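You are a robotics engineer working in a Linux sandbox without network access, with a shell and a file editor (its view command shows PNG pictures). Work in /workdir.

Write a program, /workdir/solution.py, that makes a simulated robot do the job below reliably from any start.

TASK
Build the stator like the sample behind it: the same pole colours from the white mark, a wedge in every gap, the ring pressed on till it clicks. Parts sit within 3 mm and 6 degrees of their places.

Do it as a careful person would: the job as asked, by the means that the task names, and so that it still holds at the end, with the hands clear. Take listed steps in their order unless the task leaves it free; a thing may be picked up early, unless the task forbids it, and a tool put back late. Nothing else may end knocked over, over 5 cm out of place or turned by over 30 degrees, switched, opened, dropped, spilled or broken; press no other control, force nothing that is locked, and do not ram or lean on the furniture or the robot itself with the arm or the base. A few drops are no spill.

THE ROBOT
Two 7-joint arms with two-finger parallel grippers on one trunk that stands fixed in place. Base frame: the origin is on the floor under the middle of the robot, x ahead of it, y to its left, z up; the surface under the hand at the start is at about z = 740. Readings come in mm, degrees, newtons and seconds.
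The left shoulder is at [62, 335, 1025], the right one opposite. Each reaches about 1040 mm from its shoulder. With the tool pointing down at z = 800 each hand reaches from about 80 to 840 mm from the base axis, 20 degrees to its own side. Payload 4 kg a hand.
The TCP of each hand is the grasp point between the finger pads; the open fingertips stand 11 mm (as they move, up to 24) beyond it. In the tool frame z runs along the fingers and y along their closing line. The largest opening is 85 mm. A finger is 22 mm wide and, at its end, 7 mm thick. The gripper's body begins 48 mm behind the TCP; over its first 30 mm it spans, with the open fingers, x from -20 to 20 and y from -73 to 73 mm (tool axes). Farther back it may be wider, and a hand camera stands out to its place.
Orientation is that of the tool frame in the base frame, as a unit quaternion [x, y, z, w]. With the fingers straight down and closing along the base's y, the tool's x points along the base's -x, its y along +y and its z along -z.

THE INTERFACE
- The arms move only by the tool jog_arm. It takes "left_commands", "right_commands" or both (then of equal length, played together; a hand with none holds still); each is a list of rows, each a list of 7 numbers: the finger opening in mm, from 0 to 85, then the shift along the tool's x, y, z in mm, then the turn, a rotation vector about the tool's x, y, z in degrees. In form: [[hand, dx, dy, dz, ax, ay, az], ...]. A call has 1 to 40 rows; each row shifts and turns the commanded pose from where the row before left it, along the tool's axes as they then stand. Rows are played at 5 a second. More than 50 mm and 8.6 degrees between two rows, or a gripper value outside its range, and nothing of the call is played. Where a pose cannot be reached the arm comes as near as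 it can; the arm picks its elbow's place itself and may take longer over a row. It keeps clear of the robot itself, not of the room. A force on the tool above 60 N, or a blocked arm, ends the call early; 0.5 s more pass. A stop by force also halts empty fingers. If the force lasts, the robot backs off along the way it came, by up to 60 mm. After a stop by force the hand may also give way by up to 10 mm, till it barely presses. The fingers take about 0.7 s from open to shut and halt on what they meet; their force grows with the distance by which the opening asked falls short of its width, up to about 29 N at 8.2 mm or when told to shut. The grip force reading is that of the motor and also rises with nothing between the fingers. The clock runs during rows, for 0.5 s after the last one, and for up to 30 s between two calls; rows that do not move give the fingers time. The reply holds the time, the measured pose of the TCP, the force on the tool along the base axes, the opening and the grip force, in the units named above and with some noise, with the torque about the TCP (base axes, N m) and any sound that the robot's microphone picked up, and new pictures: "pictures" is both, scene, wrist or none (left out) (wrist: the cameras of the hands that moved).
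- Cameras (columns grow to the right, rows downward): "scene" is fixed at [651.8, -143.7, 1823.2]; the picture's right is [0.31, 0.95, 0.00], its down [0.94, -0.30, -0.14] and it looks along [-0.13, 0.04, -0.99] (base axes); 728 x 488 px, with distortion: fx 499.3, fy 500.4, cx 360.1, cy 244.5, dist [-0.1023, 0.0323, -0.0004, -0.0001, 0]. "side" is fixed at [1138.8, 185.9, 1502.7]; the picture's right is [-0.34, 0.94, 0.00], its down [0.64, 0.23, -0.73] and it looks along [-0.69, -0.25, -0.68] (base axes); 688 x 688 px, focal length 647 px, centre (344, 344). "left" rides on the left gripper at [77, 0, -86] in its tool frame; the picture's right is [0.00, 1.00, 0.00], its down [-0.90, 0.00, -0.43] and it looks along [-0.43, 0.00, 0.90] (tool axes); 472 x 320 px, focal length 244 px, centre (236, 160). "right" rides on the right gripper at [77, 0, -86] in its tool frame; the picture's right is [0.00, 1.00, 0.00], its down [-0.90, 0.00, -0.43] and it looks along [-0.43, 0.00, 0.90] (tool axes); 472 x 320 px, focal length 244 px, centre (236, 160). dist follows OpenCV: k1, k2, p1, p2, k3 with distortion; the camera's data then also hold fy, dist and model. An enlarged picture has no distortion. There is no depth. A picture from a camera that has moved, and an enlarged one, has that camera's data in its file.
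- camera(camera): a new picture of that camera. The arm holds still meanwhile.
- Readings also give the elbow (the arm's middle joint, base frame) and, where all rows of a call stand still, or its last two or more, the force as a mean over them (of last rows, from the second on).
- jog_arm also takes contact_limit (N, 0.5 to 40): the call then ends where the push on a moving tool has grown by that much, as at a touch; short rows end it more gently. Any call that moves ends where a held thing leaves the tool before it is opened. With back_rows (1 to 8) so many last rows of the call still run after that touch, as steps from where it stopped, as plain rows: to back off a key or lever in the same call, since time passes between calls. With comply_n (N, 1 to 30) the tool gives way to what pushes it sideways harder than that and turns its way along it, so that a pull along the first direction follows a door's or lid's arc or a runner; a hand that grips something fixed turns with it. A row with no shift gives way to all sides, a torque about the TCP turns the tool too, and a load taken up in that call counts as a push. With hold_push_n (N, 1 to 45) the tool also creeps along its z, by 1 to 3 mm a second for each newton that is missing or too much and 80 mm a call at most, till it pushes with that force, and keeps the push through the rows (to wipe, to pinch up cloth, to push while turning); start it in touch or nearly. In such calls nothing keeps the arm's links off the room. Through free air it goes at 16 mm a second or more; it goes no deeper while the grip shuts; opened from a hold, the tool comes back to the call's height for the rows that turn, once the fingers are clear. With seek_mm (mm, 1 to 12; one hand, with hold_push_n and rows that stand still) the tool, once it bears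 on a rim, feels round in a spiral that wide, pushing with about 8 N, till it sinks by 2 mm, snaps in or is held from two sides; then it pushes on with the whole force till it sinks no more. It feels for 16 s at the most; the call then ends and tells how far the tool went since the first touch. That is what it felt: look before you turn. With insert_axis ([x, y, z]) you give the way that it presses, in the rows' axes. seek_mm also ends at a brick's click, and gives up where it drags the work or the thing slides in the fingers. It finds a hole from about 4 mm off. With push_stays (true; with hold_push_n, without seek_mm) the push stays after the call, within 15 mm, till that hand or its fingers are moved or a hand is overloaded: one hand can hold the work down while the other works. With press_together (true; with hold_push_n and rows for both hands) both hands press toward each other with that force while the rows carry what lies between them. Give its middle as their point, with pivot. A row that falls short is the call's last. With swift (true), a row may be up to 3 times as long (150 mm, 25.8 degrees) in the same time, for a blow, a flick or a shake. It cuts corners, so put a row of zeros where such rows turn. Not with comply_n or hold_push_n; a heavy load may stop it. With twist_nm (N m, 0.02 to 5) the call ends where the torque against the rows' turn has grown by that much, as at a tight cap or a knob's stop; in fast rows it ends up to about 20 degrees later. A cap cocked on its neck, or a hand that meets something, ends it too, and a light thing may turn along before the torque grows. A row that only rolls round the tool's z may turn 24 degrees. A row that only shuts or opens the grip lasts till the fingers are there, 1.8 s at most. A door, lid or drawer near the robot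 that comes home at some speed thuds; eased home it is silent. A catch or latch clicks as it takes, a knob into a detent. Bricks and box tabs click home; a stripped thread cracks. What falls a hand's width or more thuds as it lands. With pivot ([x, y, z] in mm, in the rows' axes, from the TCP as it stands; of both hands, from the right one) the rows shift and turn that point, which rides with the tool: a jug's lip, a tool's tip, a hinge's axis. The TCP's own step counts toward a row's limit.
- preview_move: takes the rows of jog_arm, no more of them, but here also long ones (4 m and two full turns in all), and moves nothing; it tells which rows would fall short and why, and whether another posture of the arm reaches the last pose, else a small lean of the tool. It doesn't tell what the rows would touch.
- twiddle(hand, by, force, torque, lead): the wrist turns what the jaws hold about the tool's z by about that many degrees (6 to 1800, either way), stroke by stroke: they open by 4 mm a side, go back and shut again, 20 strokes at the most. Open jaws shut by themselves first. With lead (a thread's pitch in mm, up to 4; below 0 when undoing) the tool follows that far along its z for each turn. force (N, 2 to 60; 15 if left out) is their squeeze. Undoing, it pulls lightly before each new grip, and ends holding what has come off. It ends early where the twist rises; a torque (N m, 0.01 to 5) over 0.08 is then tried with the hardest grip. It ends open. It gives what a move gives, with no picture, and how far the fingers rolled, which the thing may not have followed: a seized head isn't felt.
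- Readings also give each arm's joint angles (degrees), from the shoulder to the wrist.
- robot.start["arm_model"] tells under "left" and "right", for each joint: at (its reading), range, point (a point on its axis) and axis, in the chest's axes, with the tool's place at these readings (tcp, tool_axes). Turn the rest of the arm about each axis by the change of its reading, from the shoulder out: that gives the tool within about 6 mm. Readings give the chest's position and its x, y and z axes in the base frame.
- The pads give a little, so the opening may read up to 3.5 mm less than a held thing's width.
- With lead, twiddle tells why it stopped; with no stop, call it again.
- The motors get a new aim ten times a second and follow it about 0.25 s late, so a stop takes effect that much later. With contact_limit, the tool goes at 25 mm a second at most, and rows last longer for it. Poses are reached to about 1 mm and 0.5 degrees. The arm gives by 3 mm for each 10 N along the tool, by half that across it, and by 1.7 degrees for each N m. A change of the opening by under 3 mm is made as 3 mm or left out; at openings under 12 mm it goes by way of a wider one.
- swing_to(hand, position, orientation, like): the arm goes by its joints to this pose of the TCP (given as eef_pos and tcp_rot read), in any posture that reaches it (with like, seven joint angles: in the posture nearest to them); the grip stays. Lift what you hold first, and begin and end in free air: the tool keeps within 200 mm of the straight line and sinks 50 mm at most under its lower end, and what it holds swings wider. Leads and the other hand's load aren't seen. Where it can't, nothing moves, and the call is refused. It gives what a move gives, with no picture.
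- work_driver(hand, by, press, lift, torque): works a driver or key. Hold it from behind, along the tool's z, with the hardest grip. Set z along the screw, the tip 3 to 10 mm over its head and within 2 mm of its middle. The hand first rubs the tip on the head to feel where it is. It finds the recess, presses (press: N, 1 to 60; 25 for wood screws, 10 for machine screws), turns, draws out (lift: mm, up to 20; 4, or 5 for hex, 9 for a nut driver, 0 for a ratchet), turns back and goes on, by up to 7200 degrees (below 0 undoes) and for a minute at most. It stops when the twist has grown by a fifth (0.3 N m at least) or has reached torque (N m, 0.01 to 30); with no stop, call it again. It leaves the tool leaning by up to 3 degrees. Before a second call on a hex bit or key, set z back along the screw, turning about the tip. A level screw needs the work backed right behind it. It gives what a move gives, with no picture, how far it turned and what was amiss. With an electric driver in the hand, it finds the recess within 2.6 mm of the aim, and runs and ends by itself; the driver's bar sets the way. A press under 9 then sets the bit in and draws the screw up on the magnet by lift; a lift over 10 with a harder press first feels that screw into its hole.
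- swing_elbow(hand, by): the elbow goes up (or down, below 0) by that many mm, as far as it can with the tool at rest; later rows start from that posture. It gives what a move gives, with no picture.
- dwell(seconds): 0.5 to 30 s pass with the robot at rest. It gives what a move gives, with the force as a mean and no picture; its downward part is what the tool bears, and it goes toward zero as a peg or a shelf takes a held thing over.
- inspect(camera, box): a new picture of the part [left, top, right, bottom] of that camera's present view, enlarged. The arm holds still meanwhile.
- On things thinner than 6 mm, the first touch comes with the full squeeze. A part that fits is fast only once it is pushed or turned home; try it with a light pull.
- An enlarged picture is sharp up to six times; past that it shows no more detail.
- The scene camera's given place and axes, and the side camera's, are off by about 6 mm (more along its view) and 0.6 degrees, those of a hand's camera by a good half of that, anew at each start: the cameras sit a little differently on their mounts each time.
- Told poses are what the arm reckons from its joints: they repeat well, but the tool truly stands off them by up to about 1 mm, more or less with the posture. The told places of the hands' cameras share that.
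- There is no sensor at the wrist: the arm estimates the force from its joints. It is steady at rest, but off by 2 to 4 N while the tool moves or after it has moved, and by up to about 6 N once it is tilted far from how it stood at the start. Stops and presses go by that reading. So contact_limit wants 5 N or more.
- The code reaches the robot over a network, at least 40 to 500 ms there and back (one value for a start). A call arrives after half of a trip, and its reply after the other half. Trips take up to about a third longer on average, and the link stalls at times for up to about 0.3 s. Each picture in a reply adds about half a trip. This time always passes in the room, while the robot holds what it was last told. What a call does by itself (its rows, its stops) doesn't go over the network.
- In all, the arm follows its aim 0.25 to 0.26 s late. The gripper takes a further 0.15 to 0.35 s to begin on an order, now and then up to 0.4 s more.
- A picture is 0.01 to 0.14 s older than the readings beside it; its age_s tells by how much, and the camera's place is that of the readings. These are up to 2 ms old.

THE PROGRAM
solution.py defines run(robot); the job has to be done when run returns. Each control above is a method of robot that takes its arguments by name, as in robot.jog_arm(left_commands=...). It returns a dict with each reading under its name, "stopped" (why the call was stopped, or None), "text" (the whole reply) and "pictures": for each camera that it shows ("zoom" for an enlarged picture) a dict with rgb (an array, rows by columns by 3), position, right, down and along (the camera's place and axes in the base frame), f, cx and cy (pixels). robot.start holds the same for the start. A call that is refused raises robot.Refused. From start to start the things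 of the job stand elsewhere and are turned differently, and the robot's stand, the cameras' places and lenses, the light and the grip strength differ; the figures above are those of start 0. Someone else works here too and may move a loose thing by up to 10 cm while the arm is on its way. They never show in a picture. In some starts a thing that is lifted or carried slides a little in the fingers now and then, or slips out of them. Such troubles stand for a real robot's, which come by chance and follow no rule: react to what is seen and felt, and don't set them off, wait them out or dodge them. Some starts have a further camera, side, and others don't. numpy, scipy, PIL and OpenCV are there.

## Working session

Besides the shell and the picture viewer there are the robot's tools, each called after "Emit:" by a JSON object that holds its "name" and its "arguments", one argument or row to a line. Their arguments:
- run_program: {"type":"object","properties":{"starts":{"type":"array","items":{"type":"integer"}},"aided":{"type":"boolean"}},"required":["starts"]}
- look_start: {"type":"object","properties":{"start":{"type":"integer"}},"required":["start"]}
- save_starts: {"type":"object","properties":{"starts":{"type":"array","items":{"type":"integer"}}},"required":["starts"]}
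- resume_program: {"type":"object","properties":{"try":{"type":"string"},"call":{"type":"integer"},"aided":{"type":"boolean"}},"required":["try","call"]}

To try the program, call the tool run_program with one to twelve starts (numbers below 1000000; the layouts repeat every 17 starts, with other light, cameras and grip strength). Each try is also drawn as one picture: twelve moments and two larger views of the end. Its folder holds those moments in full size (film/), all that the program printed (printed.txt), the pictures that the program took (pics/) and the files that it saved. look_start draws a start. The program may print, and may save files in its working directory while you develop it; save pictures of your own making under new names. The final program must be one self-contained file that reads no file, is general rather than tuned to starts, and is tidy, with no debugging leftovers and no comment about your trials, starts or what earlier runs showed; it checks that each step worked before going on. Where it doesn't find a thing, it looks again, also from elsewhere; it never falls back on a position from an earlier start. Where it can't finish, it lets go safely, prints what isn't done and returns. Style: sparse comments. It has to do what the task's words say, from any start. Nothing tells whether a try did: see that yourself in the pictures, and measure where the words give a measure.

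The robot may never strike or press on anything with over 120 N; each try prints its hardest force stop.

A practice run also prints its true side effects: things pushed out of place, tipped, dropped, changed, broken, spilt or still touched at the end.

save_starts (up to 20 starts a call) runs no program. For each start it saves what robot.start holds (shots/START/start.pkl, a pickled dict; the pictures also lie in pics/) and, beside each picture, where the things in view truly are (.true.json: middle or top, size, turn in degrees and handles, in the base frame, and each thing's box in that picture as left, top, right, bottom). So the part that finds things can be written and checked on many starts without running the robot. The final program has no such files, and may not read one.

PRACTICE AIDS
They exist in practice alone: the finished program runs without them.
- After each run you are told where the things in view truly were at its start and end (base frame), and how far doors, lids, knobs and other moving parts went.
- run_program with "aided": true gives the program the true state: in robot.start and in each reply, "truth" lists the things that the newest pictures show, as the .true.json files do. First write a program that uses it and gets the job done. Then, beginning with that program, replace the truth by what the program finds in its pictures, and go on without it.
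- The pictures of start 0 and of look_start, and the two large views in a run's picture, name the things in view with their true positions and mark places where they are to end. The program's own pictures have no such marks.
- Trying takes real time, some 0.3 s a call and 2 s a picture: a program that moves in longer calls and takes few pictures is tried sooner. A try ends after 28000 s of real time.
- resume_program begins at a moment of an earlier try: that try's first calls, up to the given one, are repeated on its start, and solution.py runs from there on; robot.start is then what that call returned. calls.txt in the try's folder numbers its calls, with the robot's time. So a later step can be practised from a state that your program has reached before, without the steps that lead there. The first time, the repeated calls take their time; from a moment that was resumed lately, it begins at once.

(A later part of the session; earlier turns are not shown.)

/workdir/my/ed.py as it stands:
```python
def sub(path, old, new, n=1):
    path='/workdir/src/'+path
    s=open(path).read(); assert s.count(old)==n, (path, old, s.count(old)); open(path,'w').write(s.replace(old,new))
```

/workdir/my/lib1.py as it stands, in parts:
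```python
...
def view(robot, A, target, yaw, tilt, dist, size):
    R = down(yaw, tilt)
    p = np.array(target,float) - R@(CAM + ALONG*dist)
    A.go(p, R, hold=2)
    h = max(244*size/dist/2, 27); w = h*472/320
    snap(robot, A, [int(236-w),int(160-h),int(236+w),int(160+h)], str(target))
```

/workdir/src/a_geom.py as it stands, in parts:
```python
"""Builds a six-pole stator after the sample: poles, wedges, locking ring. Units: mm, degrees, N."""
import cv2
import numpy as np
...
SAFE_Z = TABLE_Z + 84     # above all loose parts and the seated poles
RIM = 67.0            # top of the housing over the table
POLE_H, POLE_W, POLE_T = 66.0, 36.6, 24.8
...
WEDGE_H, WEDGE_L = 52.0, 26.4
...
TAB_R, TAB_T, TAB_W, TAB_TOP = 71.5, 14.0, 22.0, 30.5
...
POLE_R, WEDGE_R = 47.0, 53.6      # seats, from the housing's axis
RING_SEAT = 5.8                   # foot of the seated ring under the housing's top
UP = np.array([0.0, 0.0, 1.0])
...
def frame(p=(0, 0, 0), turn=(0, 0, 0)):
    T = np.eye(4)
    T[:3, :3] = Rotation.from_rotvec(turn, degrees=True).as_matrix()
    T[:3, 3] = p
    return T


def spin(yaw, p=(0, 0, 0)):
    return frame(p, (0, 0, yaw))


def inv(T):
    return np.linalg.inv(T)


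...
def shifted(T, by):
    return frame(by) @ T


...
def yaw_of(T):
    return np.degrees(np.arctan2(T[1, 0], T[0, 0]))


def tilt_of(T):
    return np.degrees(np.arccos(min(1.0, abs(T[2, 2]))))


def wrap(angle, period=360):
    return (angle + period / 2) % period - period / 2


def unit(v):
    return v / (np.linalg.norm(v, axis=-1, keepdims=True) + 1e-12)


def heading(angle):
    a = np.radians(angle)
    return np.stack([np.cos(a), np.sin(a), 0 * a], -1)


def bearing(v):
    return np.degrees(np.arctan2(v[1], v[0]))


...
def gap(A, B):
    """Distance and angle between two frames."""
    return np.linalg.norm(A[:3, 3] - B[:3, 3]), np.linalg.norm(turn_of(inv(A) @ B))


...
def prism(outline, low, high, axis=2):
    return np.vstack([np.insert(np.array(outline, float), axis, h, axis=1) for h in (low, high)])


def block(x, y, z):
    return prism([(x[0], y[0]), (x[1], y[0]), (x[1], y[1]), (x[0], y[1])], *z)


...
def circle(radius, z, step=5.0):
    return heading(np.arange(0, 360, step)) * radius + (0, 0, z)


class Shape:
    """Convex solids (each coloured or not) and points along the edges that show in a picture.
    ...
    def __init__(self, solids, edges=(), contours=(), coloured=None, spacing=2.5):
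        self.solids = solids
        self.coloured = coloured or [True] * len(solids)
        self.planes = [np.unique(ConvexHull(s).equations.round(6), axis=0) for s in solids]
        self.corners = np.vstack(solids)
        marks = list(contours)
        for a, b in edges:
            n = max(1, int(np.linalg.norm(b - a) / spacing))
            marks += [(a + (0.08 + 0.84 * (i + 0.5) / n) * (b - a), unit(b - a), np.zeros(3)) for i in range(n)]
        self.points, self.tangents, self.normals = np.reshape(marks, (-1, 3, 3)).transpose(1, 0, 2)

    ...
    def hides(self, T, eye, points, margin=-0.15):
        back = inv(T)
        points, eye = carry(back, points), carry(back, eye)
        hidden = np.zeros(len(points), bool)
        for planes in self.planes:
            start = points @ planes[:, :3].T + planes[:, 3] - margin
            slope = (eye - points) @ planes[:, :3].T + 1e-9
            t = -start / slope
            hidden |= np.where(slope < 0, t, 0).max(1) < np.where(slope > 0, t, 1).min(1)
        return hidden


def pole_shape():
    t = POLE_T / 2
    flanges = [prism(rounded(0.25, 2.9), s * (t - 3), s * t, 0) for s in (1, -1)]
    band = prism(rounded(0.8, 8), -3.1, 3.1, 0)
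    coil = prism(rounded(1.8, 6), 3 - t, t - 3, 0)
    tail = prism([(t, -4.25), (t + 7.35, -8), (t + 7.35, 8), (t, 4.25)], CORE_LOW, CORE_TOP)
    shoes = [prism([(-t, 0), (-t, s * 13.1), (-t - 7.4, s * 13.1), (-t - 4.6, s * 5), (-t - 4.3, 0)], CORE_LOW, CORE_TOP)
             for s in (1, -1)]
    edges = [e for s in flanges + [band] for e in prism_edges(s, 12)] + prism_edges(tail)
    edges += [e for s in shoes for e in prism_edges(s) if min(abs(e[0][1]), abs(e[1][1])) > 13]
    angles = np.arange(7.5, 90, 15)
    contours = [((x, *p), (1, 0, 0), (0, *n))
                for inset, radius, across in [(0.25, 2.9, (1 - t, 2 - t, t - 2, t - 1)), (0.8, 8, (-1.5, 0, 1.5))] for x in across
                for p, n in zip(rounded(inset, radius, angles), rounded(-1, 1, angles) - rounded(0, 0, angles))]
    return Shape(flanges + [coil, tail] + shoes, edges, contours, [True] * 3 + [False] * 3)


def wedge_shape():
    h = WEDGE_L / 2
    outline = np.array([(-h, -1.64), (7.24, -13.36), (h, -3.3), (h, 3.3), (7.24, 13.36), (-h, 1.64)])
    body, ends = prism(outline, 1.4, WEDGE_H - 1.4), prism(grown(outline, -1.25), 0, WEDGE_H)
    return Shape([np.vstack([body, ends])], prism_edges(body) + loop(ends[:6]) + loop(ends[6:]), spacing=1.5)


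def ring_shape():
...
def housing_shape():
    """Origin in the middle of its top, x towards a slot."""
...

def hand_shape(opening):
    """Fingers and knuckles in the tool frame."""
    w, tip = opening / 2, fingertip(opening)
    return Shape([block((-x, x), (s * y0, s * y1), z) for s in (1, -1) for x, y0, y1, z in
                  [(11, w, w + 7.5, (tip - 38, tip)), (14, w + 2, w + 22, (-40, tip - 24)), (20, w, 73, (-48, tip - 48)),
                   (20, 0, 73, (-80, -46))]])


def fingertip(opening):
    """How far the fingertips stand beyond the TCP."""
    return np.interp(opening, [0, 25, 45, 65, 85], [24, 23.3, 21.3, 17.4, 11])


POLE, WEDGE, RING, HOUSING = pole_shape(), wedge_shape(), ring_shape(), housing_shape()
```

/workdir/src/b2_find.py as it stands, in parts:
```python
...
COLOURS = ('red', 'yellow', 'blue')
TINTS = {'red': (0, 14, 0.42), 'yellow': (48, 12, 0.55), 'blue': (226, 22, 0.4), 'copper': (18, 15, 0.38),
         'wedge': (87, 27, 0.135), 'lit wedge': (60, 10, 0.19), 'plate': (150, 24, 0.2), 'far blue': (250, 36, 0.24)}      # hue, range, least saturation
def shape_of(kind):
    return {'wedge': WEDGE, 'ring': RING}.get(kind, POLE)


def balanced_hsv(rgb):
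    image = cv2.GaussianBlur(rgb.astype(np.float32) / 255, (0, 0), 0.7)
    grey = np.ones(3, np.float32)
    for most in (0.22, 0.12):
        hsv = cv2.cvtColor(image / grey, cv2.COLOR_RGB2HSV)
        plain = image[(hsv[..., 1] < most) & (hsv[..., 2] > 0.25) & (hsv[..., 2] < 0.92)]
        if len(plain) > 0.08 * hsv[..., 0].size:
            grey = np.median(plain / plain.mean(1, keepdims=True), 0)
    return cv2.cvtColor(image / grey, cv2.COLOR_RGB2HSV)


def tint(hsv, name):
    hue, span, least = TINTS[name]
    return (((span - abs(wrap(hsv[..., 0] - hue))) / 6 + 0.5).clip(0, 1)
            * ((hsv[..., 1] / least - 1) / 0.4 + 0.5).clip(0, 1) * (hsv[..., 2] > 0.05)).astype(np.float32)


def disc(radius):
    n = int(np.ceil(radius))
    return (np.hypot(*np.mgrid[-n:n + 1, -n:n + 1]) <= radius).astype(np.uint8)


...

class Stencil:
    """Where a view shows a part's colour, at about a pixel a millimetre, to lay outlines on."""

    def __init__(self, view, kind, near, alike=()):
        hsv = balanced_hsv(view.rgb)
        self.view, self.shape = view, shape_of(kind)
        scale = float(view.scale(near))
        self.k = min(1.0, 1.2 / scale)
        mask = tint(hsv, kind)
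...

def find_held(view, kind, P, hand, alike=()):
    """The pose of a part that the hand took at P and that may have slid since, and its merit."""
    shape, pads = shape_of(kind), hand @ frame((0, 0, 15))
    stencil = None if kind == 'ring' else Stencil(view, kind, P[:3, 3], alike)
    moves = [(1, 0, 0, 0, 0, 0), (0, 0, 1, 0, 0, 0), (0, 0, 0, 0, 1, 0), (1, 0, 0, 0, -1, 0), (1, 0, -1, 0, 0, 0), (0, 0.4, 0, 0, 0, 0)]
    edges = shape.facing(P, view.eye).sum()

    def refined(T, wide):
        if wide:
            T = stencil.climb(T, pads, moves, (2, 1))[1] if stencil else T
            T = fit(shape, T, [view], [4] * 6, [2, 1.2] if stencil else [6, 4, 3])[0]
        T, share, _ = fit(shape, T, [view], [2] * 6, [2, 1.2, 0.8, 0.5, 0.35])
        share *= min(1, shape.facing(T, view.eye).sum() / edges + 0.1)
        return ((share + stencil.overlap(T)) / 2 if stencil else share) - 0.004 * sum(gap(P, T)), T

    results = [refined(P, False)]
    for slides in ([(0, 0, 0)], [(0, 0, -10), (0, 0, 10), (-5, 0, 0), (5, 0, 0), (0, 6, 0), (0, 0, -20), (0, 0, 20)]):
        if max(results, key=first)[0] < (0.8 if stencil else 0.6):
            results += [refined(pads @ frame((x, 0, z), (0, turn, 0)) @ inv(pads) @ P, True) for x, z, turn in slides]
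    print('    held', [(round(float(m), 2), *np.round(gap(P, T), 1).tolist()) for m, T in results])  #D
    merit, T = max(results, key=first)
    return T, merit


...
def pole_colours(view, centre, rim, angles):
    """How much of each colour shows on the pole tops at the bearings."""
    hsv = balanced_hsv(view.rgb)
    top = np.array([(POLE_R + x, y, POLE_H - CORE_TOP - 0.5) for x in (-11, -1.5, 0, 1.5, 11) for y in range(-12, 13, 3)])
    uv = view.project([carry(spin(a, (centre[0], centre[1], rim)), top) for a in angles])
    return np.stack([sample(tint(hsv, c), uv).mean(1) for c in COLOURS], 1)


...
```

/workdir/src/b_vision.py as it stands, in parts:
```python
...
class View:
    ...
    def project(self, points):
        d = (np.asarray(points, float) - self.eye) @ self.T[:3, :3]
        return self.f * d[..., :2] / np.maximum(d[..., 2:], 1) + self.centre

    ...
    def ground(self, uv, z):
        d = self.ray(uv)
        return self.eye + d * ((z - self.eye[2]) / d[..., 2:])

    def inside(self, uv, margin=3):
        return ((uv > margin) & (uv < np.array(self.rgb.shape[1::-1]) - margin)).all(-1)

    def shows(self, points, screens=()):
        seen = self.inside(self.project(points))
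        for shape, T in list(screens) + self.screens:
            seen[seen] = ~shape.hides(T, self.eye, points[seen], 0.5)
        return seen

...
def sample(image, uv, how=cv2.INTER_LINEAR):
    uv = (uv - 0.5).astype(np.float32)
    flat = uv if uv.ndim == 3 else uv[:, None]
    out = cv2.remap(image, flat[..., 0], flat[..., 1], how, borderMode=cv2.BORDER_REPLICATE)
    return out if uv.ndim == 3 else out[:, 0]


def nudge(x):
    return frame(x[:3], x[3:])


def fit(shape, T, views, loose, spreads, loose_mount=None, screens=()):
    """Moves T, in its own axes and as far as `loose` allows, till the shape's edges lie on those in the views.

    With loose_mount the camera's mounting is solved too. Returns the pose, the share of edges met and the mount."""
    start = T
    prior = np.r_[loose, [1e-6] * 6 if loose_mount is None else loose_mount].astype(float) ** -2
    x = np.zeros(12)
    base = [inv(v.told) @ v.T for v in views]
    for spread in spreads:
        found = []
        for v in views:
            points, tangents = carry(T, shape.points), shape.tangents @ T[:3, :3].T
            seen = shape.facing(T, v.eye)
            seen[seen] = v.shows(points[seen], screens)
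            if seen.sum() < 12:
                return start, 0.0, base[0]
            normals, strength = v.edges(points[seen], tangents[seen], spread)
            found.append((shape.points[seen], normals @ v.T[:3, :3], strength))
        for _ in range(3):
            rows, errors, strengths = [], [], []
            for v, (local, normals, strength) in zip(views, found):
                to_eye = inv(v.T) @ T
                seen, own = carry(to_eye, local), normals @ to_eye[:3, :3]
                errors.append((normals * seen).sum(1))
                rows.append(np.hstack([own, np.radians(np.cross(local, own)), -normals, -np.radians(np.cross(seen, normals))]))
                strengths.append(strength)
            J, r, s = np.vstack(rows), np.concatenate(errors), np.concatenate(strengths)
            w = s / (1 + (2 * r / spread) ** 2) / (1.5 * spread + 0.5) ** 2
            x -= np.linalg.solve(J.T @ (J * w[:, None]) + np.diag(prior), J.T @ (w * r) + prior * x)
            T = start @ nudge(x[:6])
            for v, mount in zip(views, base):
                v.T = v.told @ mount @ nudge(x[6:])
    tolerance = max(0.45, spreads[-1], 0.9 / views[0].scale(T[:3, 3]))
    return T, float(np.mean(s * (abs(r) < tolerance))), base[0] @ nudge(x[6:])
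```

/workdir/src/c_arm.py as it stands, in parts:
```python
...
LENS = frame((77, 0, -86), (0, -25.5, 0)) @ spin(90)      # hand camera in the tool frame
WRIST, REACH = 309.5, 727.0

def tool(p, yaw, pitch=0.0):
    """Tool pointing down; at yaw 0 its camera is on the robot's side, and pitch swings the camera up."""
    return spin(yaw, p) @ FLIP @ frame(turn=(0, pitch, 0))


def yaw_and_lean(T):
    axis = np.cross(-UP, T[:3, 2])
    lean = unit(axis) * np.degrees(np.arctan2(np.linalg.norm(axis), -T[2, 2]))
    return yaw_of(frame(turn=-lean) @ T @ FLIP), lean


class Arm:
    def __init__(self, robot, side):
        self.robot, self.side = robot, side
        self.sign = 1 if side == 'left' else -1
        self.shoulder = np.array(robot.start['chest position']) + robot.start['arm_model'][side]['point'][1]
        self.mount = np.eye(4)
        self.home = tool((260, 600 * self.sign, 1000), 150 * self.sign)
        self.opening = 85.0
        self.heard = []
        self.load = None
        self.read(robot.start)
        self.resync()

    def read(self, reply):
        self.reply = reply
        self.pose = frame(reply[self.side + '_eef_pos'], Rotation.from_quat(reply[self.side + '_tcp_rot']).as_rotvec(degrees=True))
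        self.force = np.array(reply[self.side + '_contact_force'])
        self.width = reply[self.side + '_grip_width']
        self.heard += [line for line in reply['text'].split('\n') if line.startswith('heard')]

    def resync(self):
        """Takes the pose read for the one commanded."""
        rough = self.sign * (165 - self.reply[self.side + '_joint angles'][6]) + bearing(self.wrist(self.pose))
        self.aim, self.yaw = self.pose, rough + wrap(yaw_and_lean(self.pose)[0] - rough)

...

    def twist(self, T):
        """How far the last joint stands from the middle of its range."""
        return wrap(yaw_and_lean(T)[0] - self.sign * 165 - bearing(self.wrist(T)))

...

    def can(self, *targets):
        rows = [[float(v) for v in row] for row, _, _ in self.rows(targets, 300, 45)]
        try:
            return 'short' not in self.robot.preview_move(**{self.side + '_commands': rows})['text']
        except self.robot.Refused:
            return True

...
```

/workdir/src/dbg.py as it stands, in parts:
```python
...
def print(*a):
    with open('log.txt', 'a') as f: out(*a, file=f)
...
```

```bash
cd /workdir/my && cp -r ../src ../src_v2 && cat > e1.py <<'E'
from ed import sub
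# ---- geometry
sub('a_geom.py', "RING_SEAT = 5.8 ", "PLATE_W, PLATE_H = 98.0, 12.0     # half width and height of the housing's base\nRING_SEAT = 5.8 ")
sub('a_geom.py', """        self.corners = np.vstack(solids)
""", """        self.corners = np.vstack(solids)
        self.middle = self.corners.mean(0)
        self.radius = np.linalg.norm(self.corners - self.middle, axis=1).max()
        self.turnover = frame((0, 0, self.corners[:, 2].max()), (180, 0, 0))
""")
sub('a_geom.py', """        return hidden

""", """        return hidden

    def distance(self, T, points):
        \"\"\"About how near the points come to it; below 0 inside.\"\"\"
        points = carry(inv(T), points)
        points = points[np.linalg.norm(points - self.middle, axis=1) < self.radius + 10]
        return min((points @ p[:, :3].T + p[:, 3]).max(1).min() for p in self.planes) if len(points) else np.inf

    def centre(self, T):
        return carry(T, self.middle)

    def foot(self, T):
        return carry(T, self.corners)[:, 2].min()

    def placed(self, T, place, floor):
        \"\"\"T, shifted so that it rests on the floor with its middle over the place.\"\"\"
        return shifted(T, (*(np.asarray(place)[:2] - self.centre(T)[:2]), floor - self.foot(T)))

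    def end_up(self, T):
        return T if T[2, 2] > 0 else T @ self.turnover

""")
sub('a_geom.py', """def hand_shape(opening):""", """def base_shape():
    \"\"\"The housing's plate, bolts and collar, in its frame.\"\"\"
    low, top = -RIM, PLATE_H - RIM
    bolts = [block((x - 7, x + 7), (y - 7, y + 7), (top, top + 7)) for x in (-88.5, 88.5) for y in (-88.5, 88.5)]
    collar = [prism([heading(a + d)[:2] * r for d in (0, 30.0) for r in (66, 86)], top, top + 20) for a in range(0, 360, 30)]
    return Shape([block((-PLATE_W, PLATE_W), (-PLATE_W, PLATE_W), (low, top))] + bolts + collar)


def hand_shape(opening):""")
sub('a_geom.py', "POLE, WEDGE, RING, HOUSING = pole_shape(), wedge_shape(), ring_shape(), housing_shape()\n",
 "POLE, WEDGE, RING, HOUSING, BASE = pole_shape(), wedge_shape(), ring_shape(), housing_shape(), base_shape()\nCORE = Shape(POLE.solids[3:])\n")
sub('a_geom.py', """def inv(T):""", """def lying(roll, yaw):
    \"\"\"A part's z level along the yaw, with its side at the bearing `roll` down.\"\"\"
    return spin(yaw) @ frame(turn=(0, 90, 0)) @ spin(-roll)


def inv(T):""")
sub('a_geom.py', """def wrap(angle""", """def upright(T):
    return tilt_of(T) < 6


def wrap(angle""")
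# ---- fit
sub('b_vision.py', '''def fit(shape, T, views, loose, spreads, loose_mount=None, screens=()):
    """Moves T, in its own axes and as far as `loose` allows, till the shape's edges lie on those in the views.
''', '''def fit(shape, T, views, loose, spreads, loose_mount=None, screens=(), axes=None):
    """Moves T, in its own or the given axes and as far as `loose` allows, till the shape's edges lie on those in the views.
''')
sub('b_vision.py', "    start = T\n", "    start, axes = T, T if axes is None else axes\n    inner = inv(axes) @ T\n")
sub('b_vision.py', "found.append((shape.points[seen], ", "found.append((carry(inner, shape.points[seen]), ")
sub('b_vision.py', "to_eye = inv(v.T) @ T\n", "to_eye = inv(v.T) @ T @ inv(inner)\n")
sub('b_vision.py', "T = start @ nudge(x[:6])", "T = axes @ nudge(x[:6]) @ inner")
# ---- finding
s = open('/workdir/src/b2_find.py').read()
a, b = s.index('class Stencil:'), s.index('def find_held(')
new = '''def colour_mask(view, kind, scale):
    hsv = balanced_hsv(view.rgb)
    bright = hsv[..., 2] / np.median(hsv[..., 2])
    if kind == 'ring':
        return np.interp(bright, [0.35, 0.5], [1, 0]).astype(np.float32)
    if kind == 'wedge':
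        lit = tint(hsv, 'lit wedge') * (hsv[..., 1] < 0.45) * (hsv[..., 2] > 0.6)
        return np.maximum(tint(hsv, kind, np.interp(bright, [0.9, 1.25], [1.05, 0.72])), lit)
    mask = tint(hsv, kind, np.interp(hsv[..., 2], [0.85, 1], [1, 0.5]))
    beside = cv2.dilate(mask, disc(5 * scale))
    return cv2.morphologyEx(np.maximum(mask, tint(hsv, 'copper') * beside), cv2.MORPH_CLOSE, disc(1.2 * scale))


class Stencil:
    """Where a view shows a part's colour, at about a pixel a millimetre, to lay outlines on."""

    def __init__(self, view, kind, near, alike=()):
        self.view, self.shape = view, shape_of(kind)
        scale = float(view.scale(near))
        self.k = min(1.0, (0.6 if kind == 'ring' else 1.2) / scale)
        self.mask = cv2.resize(colour_mask(view, kind, scale), None, fx=self.k, fy=self.k, interpolation=cv2.INTER_AREA)
        self.halo = disc(5 * scale * self.k)
        self.open = np.ones_like(self.mask)
        for solid in (carry(T, s) for shape, T in view.screens for s in shape.solids):
            if np.linalg.norm(solid.mean(0) - view.eye) < np.linalg.norm(near - view.eye):
                self.fill(self.open, solid, 0)
        for solid in (carry(T, s) for T in alike for s in self.shape.solids):
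            self.fill(self.open, solid, 0)
        self.mask *= self.open

    def fill(self, image, points, value):
        uv = (self.view.project(points) * self.k - 0.5).clip(-2000, 2000)
        cv2.fillConvexPoly(image, cv2.convexHull((uv * 16).astype(np.int32)), value, shift=4)

    def outline(self, T):
        image = np.zeros_like(self.mask)
        side = (self.view.eye - T[:3, 3]) @ T[:3, 0]
        for solid, coloured in zip(self.shape.solids, self.shape.coloured):
            if coloured or side * np.sign(solid[0, 0]) > POLE_T / 2:
                self.fill(image, carry(T, solid), float(coloured))
        return image

    def overlap(self, T):
        body = self.outline(T)
        around = cv2.dilate(body, self.halo) - body
        counted = max((body * self.open).sum(), 0.4 * body.sum())
        return (body * self.mask).sum() / (counted + (around * self.mask).sum() + 20)

    def slide(self, T, radius):
        """The best overlap to be had by shifting T over the table, and that pose."""
        body = self.outline(T)
        around = cv2.dilate(body, self.halo) - body
        x, y, w, h = cv2.boundingRect((around + body).astype(np.uint8))
        if w == 0:
            return 0.0, T
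        middle = self.shape.centre(T)
        n = int(radius * self.view.scale(middle) * self.k) + 1
        inner, outer, counted = (cv2.matchTemplate(np.pad(image, n)[y:y + h + 2 * n, x:x + w + 2 * n], t[y:y + h, x:x + w], cv2.TM_CCORR)
                                 for image, t in ((self.mask, body), (self.mask, around), (self.open, body)))
        merit = inner / (np.maximum(counted, 0.7 * body.sum()) + outer + 20)
        row, col = np.unravel_index(merit.argmax(), merit.shape)
        there = self.view.ground(self.view.project(middle) + (np.array([col, row]) - n) / self.k, middle[2])
        return float(merit.max()), shifted(T, there - middle)


def first(pair):
    return pair[0]


def overlap(stencils, T):
    return sum(s.overlap(T) for s in stencils) / len(stencils)


def climb(stencils, T, axes, moves, sizes):
    """Improves the overlap by trying the moves, given in the frame `axes`, at shrinking sizes."""
    best = overlap(stencils, T)
    for size in sizes:
        steps = [axes @ nudge(s * size * np.array(m, float)) @ inv(axes) for m in moves for s in (1, -1)]
        for _ in range(6):
            before = best
            for step in steps:
                if (merit := overlap(stencils, step @ T)) > best:
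                    best, T = merit, step @ T
            if best == before:
                break
    return T


def attitudes(kind):
    """The ways in which a loose part may stand, lie or lean."""
    if kind == 'ring':
        return [np.eye(4)] + [frame(turn=heading(float(a)) * tilt) for tilt in (12, 26) for a in range(0, 360, 45)]
    return [spin(yaw) for yaw in range(0, 360, 12)] + [lying(roll, yaw) for roll in rests(kind) for yaw in range(0, 360, 15)]


def unlike(shape, A, B):
    """Distance and angle between two poses, but for turns that leave the outline much the same."""
    if shape is RING:
        angle = np.degrees(np.arccos(min(1.0, A[:3, 2] @ B[:3, 2]))) * 3
    else:
        turns = [np.eye(4), shape.turnover] + [spin(180), shape.turnover @ spin(180)] * (shape is POLE)
        angle = min(gap(A @ turn, B)[1] for turn in turns)
    return np.linalg.norm(shape.centre(A) - shape.centre(B)), angle


def fit_resting(shape, T, views, spreads):
    """A fit that leaves the part resting as it does."""
    return fit(shape, T, views, [2, 2, 0.8, 0.1, 0.1, 3.5], spreads, axes=frame(shape.centre(T)))[:2]


def find_part(views, kind, near, radius, floor, alike=()):
    """The pose of a loose part near a place, its merit, and its lead over any other attitude.

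    From one view the part is taken to rest on the floor; from several it may be anywhere."""
    shape, moves = shape_of(kind), np.diag([1, 1, 1, 2.5, 2.5, 2.5])
    stencils = [Stencil(v, kind, near, alike) for v in views]
    trials = [stencils[-1].slide(shape.placed(T, near, floor), radius) for T in attitudes(kind)]
    if max(trials, key=first)[0] < 0.35:
        return None, 0.0, 0.0
    trials = [stencils[-1].slide(T, 8) for _, T in sorted(trials, key=first, reverse=True)[:60]]
    if len(views) > 1:
        lifts = np.arange(-20, 90, 8.0)
        trials = [max(((overlap(stencils, Q), Q) for Q in along_ray(views[-1], shape, T, lifts)), key=first) for _, T in trials]
    picked, results = [], []
    for _, T in sorted(trials, key=first, reverse=True):
        if len(picked) < 7 and all(far > 20 or angle > 35 for far, angle in (unlike(shape, T, other) for other in picked)):
            picked.append(T)
    for T in picked:
        if len(views) == 1:
            T = climb(stencils, T, frame(shape.centre(T)), moves[[0, 1, 5]], (1.5, 0.7))
            T, share = fit_resting(shape, T, views, [1.5, 1, 0.6, 0.4])
        else:
            T = climb(stencils, T, frame(shape.centre(T)), moves, (4, 2, 1))
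            T, share, _ = fit(shape, T, views, [2, 2, 2, 4, 4, 4], [2, 1.4, 1, 0.6, 0.4], axes=frame(shape.centre(T)))
        results.append(((2 * overlap(stencils, T) + share) / 3, T if shape is RING else shape.end_up(T)))
    print('    found', [(round(float(m), 2), round(tilt_of(T))) for m, T in results])  #D
    merit, T = max(results, key=first)
    rivals = [m for m, other in results if unlike(shape, T, other)[1] > 25 and unlike(shape, T, other)[0] < 25]
    if upright(T) and abs(shape.foot(T) - floor) < 4:
        T = fit_resting(shape, shape.placed(spin(yaw_of(T)), shape.centre(T), floor), views, [1, 0.6, 0.4])[0]
    return T, merit, merit - max(rivals, default=0)


def along_ray(view, shape, T, lifts):
    middle = shape.centre(T)
    return [shifted(T, view.ground(view.project(middle), middle[2] + lift) - middle) for lift in lifts]


def tail_evidence(view, P):
    """Near 1 if a pole's narrow tail and wide shoe show as they should at P, near -1 if swapped, 0 if the view cannot tell."""
    facing = unit(carry(inv(P), view.eye) - POLE.middle)[0]
    T = P if facing > 0 else P @ spin(180)
    points = carry(T, [(POLE_T / 2 + 0.3, y, z) for y in np.arange(-16.5, 17) for z in np.arange(2.0, 65, 2)])
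    (by_tail, tail), (by_shoe, shoe) = ([CORE.hides(Q, view.eye, points, m) for m in (0.8, -0.8)] for Q in (T, T @ spin(180)))
    regions = np.array([~by_tail & ~by_shoe, tail & shoe, ~by_tail & shoe]) & view.shows(points)
    if abs(facing) < 0.35 or regions.sum(1).min() < 30:
        return 0.0
    tone = sample(view.tone, view.project(points))
    flange, steel, strip = (np.median(tone[r] / (tone[r].mean(1, keepdims=True) + 0.1), 0) for r in regions)
    bare = (strip - steel) @ (flange - steel) / (np.sum((flange - steel) ** 2) + 1e-3)
    return float(np.sign(facing) * np.clip(2 * bare - 1, -1, 1))


'''
open('/workdir/src/b2_find.py', 'w').write(s[:a] + new + s[b:])
sub('b2_find.py', "T = stencil.climb(T, pads, moves, (2, 1))[1] if stencil else T", "T = climb([stencil], T, pads, moves, (2, 1)) if stencil else T")
sub('b2_find.py', "else Stencil(view, kind, P[:3, 3], alike)", "else Stencil(view, kind, carry(hand, (0, 0, 60)), alike)")
sub('b2_find.py', '''def tint(hsv, name):
    hue, span, least = TINTS[name]''', '''def tint(hsv, name, ease=1.0):
    hue, span, least = TINTS[name]''')
sub('b2_find.py', "(hsv[..., 1] / least - 1)", "(hsv[..., 1] / (least * ease) - 1)")
sub('b2_find.py', "'yellow': (48, 12, 0.55)", "'yellow': (50, 14, 0.55)")
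sub('b2_find.py', '''def balanced_hsv(rgb):''', '''def rests(kind):
    """Bearings of the sides on which a part can lie, the handiest first."""
    return (119.8, 30.6, 0) if kind == 'wedge' else (90, 180, 0, 36)


def balanced_hsv(rgb):''')
sub('b2_find.py', "sample(tint(hsv, c), uv).mean(1)", "sample(tint(hsv, c, np.interp(hsv[..., 2], [0.85, 1], [1, 0.6])), uv).mean(1)")
# ---- arm
sub('c_arm.py', "WRIST, REACH = 309.5, 727.0", "UPPER_ARM, FOREARM, WRIST, REACH = 421.0, 315.0, 309.5, 727.0\nHOME_JOINTS = [-50.0, 13.0, 0.0, 105.0, 0.0, 63.0, 85.0]")
sub('c_arm.py', "tool((260, 600 * self.sign, 1000), 150 * self.sign)", "tool((300, 630 * self.sign, 980), 150 * self.sign)")
s = open('/workdir/src/c_arm.py').read()
a, b = s.index('    def twist(self'), s.index('    def can(self')
new = '''    def forearm(self, T):
        """Its direction with the elbow up."""
        wrist = self.wrist(T)
        far, out = np.linalg.norm(wrist), unit(wrist)
        along = min(FOREARM, (FOREARM ** 2 - UPPER_ARM ** 2 + far ** 2) / (2 * far))
        return (out * along - unit(UP - out * out[2]) * np.sqrt(max(FOREARM ** 2 - along ** 2, 0))) / FOREARM

    def twist(self, T):
        """How far the last joint stands from the middle of its range."""
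        x, y, _ = self.forearm(T) @ T[:3, :3]
        return wrap(np.degrees(np.arctan2(-y, -x)) - self.sign * 165)

    def wound(self, T):
        """The tool's yaw within the wrist's range."""
        rough = self.sign * 165 + bearing(self.wrist(T)) + self.twist(T)
        return rough + wrap(yaw_and_lean(T)[0] - rough)

    def strain(self, T):
        """How ill a pose suits the arm; infinite out of its range."""
        if T[2, 2] > -0.55 or (far := np.linalg.norm(self.wrist(T))) > REACH:
            return np.inf
        forearm, twist = self.forearm(T), abs(self.twist(T))
        bend = unit(forearm[:2]) @ (forearm[:2] * -T[2, 2] + T[:2, 2] * forearm[2])
        if twist > 160 or bend < 0.1 or forearm @ T[:3, 2] < -0.4:
            return np.inf
        return (max(0, far - 690) / 20) ** 2 + (max(0, twist - 115) / 20) ** 2 + (max(0, 0.35 - bend) / 0.15) ** 2 + (tilt_of(T) / 20) ** 2

    def unwind(self):
        """At home, swings the arm into its usual posture if the shoulder is wound over."""
        joints = self.reply[self.side + '_joint angles']
        if joints[1] < 0 or abs(joints[0]) > 100:
            try:
                self.read(self.robot.swing_to(hand=self.side, position=self.home[:3, 3].tolist(), like=HOME_JOINTS,
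                                              orientation=Rotation.from_matrix(self.home[:3, :3]).as_quat().tolist()))
            except self.robot.Refused:
                print('   unwind refused')  #D
                return
            print('   unwound', joints, self.reply[self.side + '_joint angles'])  #D
            self.resync()

'''
open('/workdir/src/c_arm.py', 'w').write(s[:a] + new + s[b:])
sub('c_arm.py', '''        try:
            return 'short' not in self.robot.preview_move(**{self.side + '_commands': rows})['text']
''', '''        try:
            text = self.robot.preview_move(**{self.side + '_commands': rows})['text']
            if 'short' in text: print('   preview', text[:200], self.reply[self.side + '_joint angles'])  #D
            return 'short' not in text
''')
E
python e1.py && cat > ../src/d_plan.py <<'E'


# ---------------------------------------------------------------- planning

class Grip:
    """A tool pose in a part's frame, and the part's width between the fingers."""

    def __init__(self, T, width, spare, cost):
        self.T, self.width, self.opening, self.cost = T, width, min(width + spare, 85), cost


def seating_grips(kind):
    """The ways to hold an upright part that let it be put in its seat."""
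    if kind == 'ring':
        ways = [((s * TAB_R, 0, TAB_TOP - 9.5), 90, TAB_T, 16, 1.0) for s in (1, -1)]
        ways += [((s * (TAB_R + 2.5), 0, TAB_TOP - 15), 0, TAB_W, 14, 0.0) for s in (1, -1)]
    elif kind == 'wedge':
        ways = [((1.45, -3.3 * s, WEDGE_H - 15), 30 * s, 23.2, 15, 0.0) for s in (1, -1)]
        ways += [((0, 0, WEDGE_H - 15), 90, WEDGE_L, 14, 1.5)]
    else:
        ways = [((0, 0, POLE_H - 11.3), 90, POLE_T, 18, 0.0)]
    return [Grip(tool(tip + UP * 11 * abs(np.sin(np.radians(pitch))), yaw + flip, pitch) @ frame((0, 0, -fingertip(width))),
                 width, spare, cost + (min(pitch, 0) / 25) ** 2)
            for tip, yaw, width, spare, cost in ways for flip in (0, 180) for pitch in (0, 8, -8, 16, -16, 24, -24, 32, -32, 40)]


def free_grips(kind, P, floor):
    """The ways to take a part from above, however it stands or lies."""
    if kind == 'ring':
        return seating_grips(kind)
    shape, found = shape_of(kind), []
    pinches = [(60.2, 0), (-60.2, 0), (0, 1), (30.6, 2), (-30.6, 2)] if kind == 'wedge' else [(90, 0), (0, 0.5)]
    for axis, cost in [(heading(a), cost) for a, cost in pinches] + [(UP, 1)]:
        y, span = P[:3, :3] @ axis, shape.corners @ axis
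        width, middle = np.ptp(span), shape.middle + axis * ((span.max() + span.min()) / 2 - shape.middle @ axis)
        if abs(y[2]) > 0.65:
            continue
        for flip, pitch, depth in itertools.product((1, -1), range(-55, 56, 11), (10, -2)):
            T, down = np.eye(4), unit(y * y[2] - UP)
            T[:3, :3] = np.array([np.cross(y, down) * flip, y * flip, down]).T
            T = T @ frame(turn=(0, pitch, 0))
            T[:3, 3] = carry(P, middle - UP * 12 * (T[:3, 2] @ P[:3, 2])) + T[:3, 2] * (depth - fingertip(width))
            sunk = max(0, max(floor, shape.foot(P) - 3) + 1.5 - carry(T, hand_points(width + 7))[:, 2].min())
            T = shifted(T, down * sunk / down[2])
            pinched = carry(inv(T) @ P, shape.points)
            pinched = pinched[(abs(pinched[:, 0]) < 11) & (pinched[:, 2] < fingertip(width)), 1]
            if len(pinched) and np.ptp(pinched) > width - 3:
                found.append(Grip(inv(P) @ T, width, 14, cost + (depth < 0) * 4 + 20 * y[2] ** 2))
    return found


@functools.cache
def hand_points(opening):
    """Points over the outside of the fingers, the gripper, its camera and the wrist."""
    w, tip = opening / 2, fingertip(opening)
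    boxes = [((-11, 0, 11), (s * w, s * (w + 7.5)), (tip, tip - 12, tip - 24)) for s in (1, -1)]
    boxes += [((-14, 14), (s * w, s * (w + 12), s * (w + 22)), (tip - 26, -25)) for s in (1, -1)]
    boxes += [((-38, -20, 20, 38), range(-73, 74, 18), (-48, -85)), ((45, 60, 80, 103), (-24, 0, 24), (-63, -90, -112))]
    return np.vstack([np.stack(np.meshgrid(*box), -1).reshape(-1, 3) for box in boxes] + [circle(45, z, 45) for z in range(-120, -300, -35)])


def clearance(points, posts, floor):
    """The least distance of the points from the floor and from posts (x, y, radius, top)."""
    posts = np.reshape(posts, (-1, 4))
    beside = np.linalg.norm(points[:, None, :2] - posts[:, :2], axis=2) - posts[:, 2]
    return min(np.maximum(beside, points[:, 2:] - posts[:, 3]).min(initial=np.inf), points[:, 2].min() - floor)


def crowding(T, opening, posts, bodies, floor):
    points = carry(T, hand_points(opening))
    room = clearance(points, posts, -np.inf)
    fixed = min([shape.distance(pose, points) for shape, pose in bodies] + [np.inf])
    if room < -4 or fixed < 0 or points[:, 2].min() < floor:
        return np.inf
    return (max(0, 7 - min(room, fixed + 3)) / 3) ** 2


def viewpoints(arm, target, distance, posts):
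    """Tool poses that aim the hand camera at the target: (strain, pose, bearing of the eye, slant)."""
    axis = heading(bearing(arm.shoulder - target) + 90)
    found = []
    for lean in range(-16, 50, 8):
        for yaw in range(0, 360, 15):
            T = frame(turn=axis * lean) @ tool((0, 0, 0), yaw)
            eye = T @ LENS
            T = shifted(T, target - eye[:3, 2] * distance - eye[:3, 3])
            strain = arm.strain(T)
            if strain < np.inf and clearance(carry(T, hand_points(85)), posts, SAFE_Z) > 10:
                found.append((strain, T, bearing(-eye[:3, 2]), tilt_of(eye)))
    return found
E
sed -i 's/^import cv2$/import functools\nimport itertools\n\nimport cv2/' ../src/a_geom.py; head -9 ../src/a_geom.py
```

```text
"""Builds a six-pole stator after the sample: poles, wedges, locking ring. Units: mm, degrees, N."""
import functools
import itertools

import cv2
import numpy as np
from scipy.ndimage import gaussian_filter1d
from scipy.spatial import ConvexHull
from scipy.spatial.transform import Rotation
```

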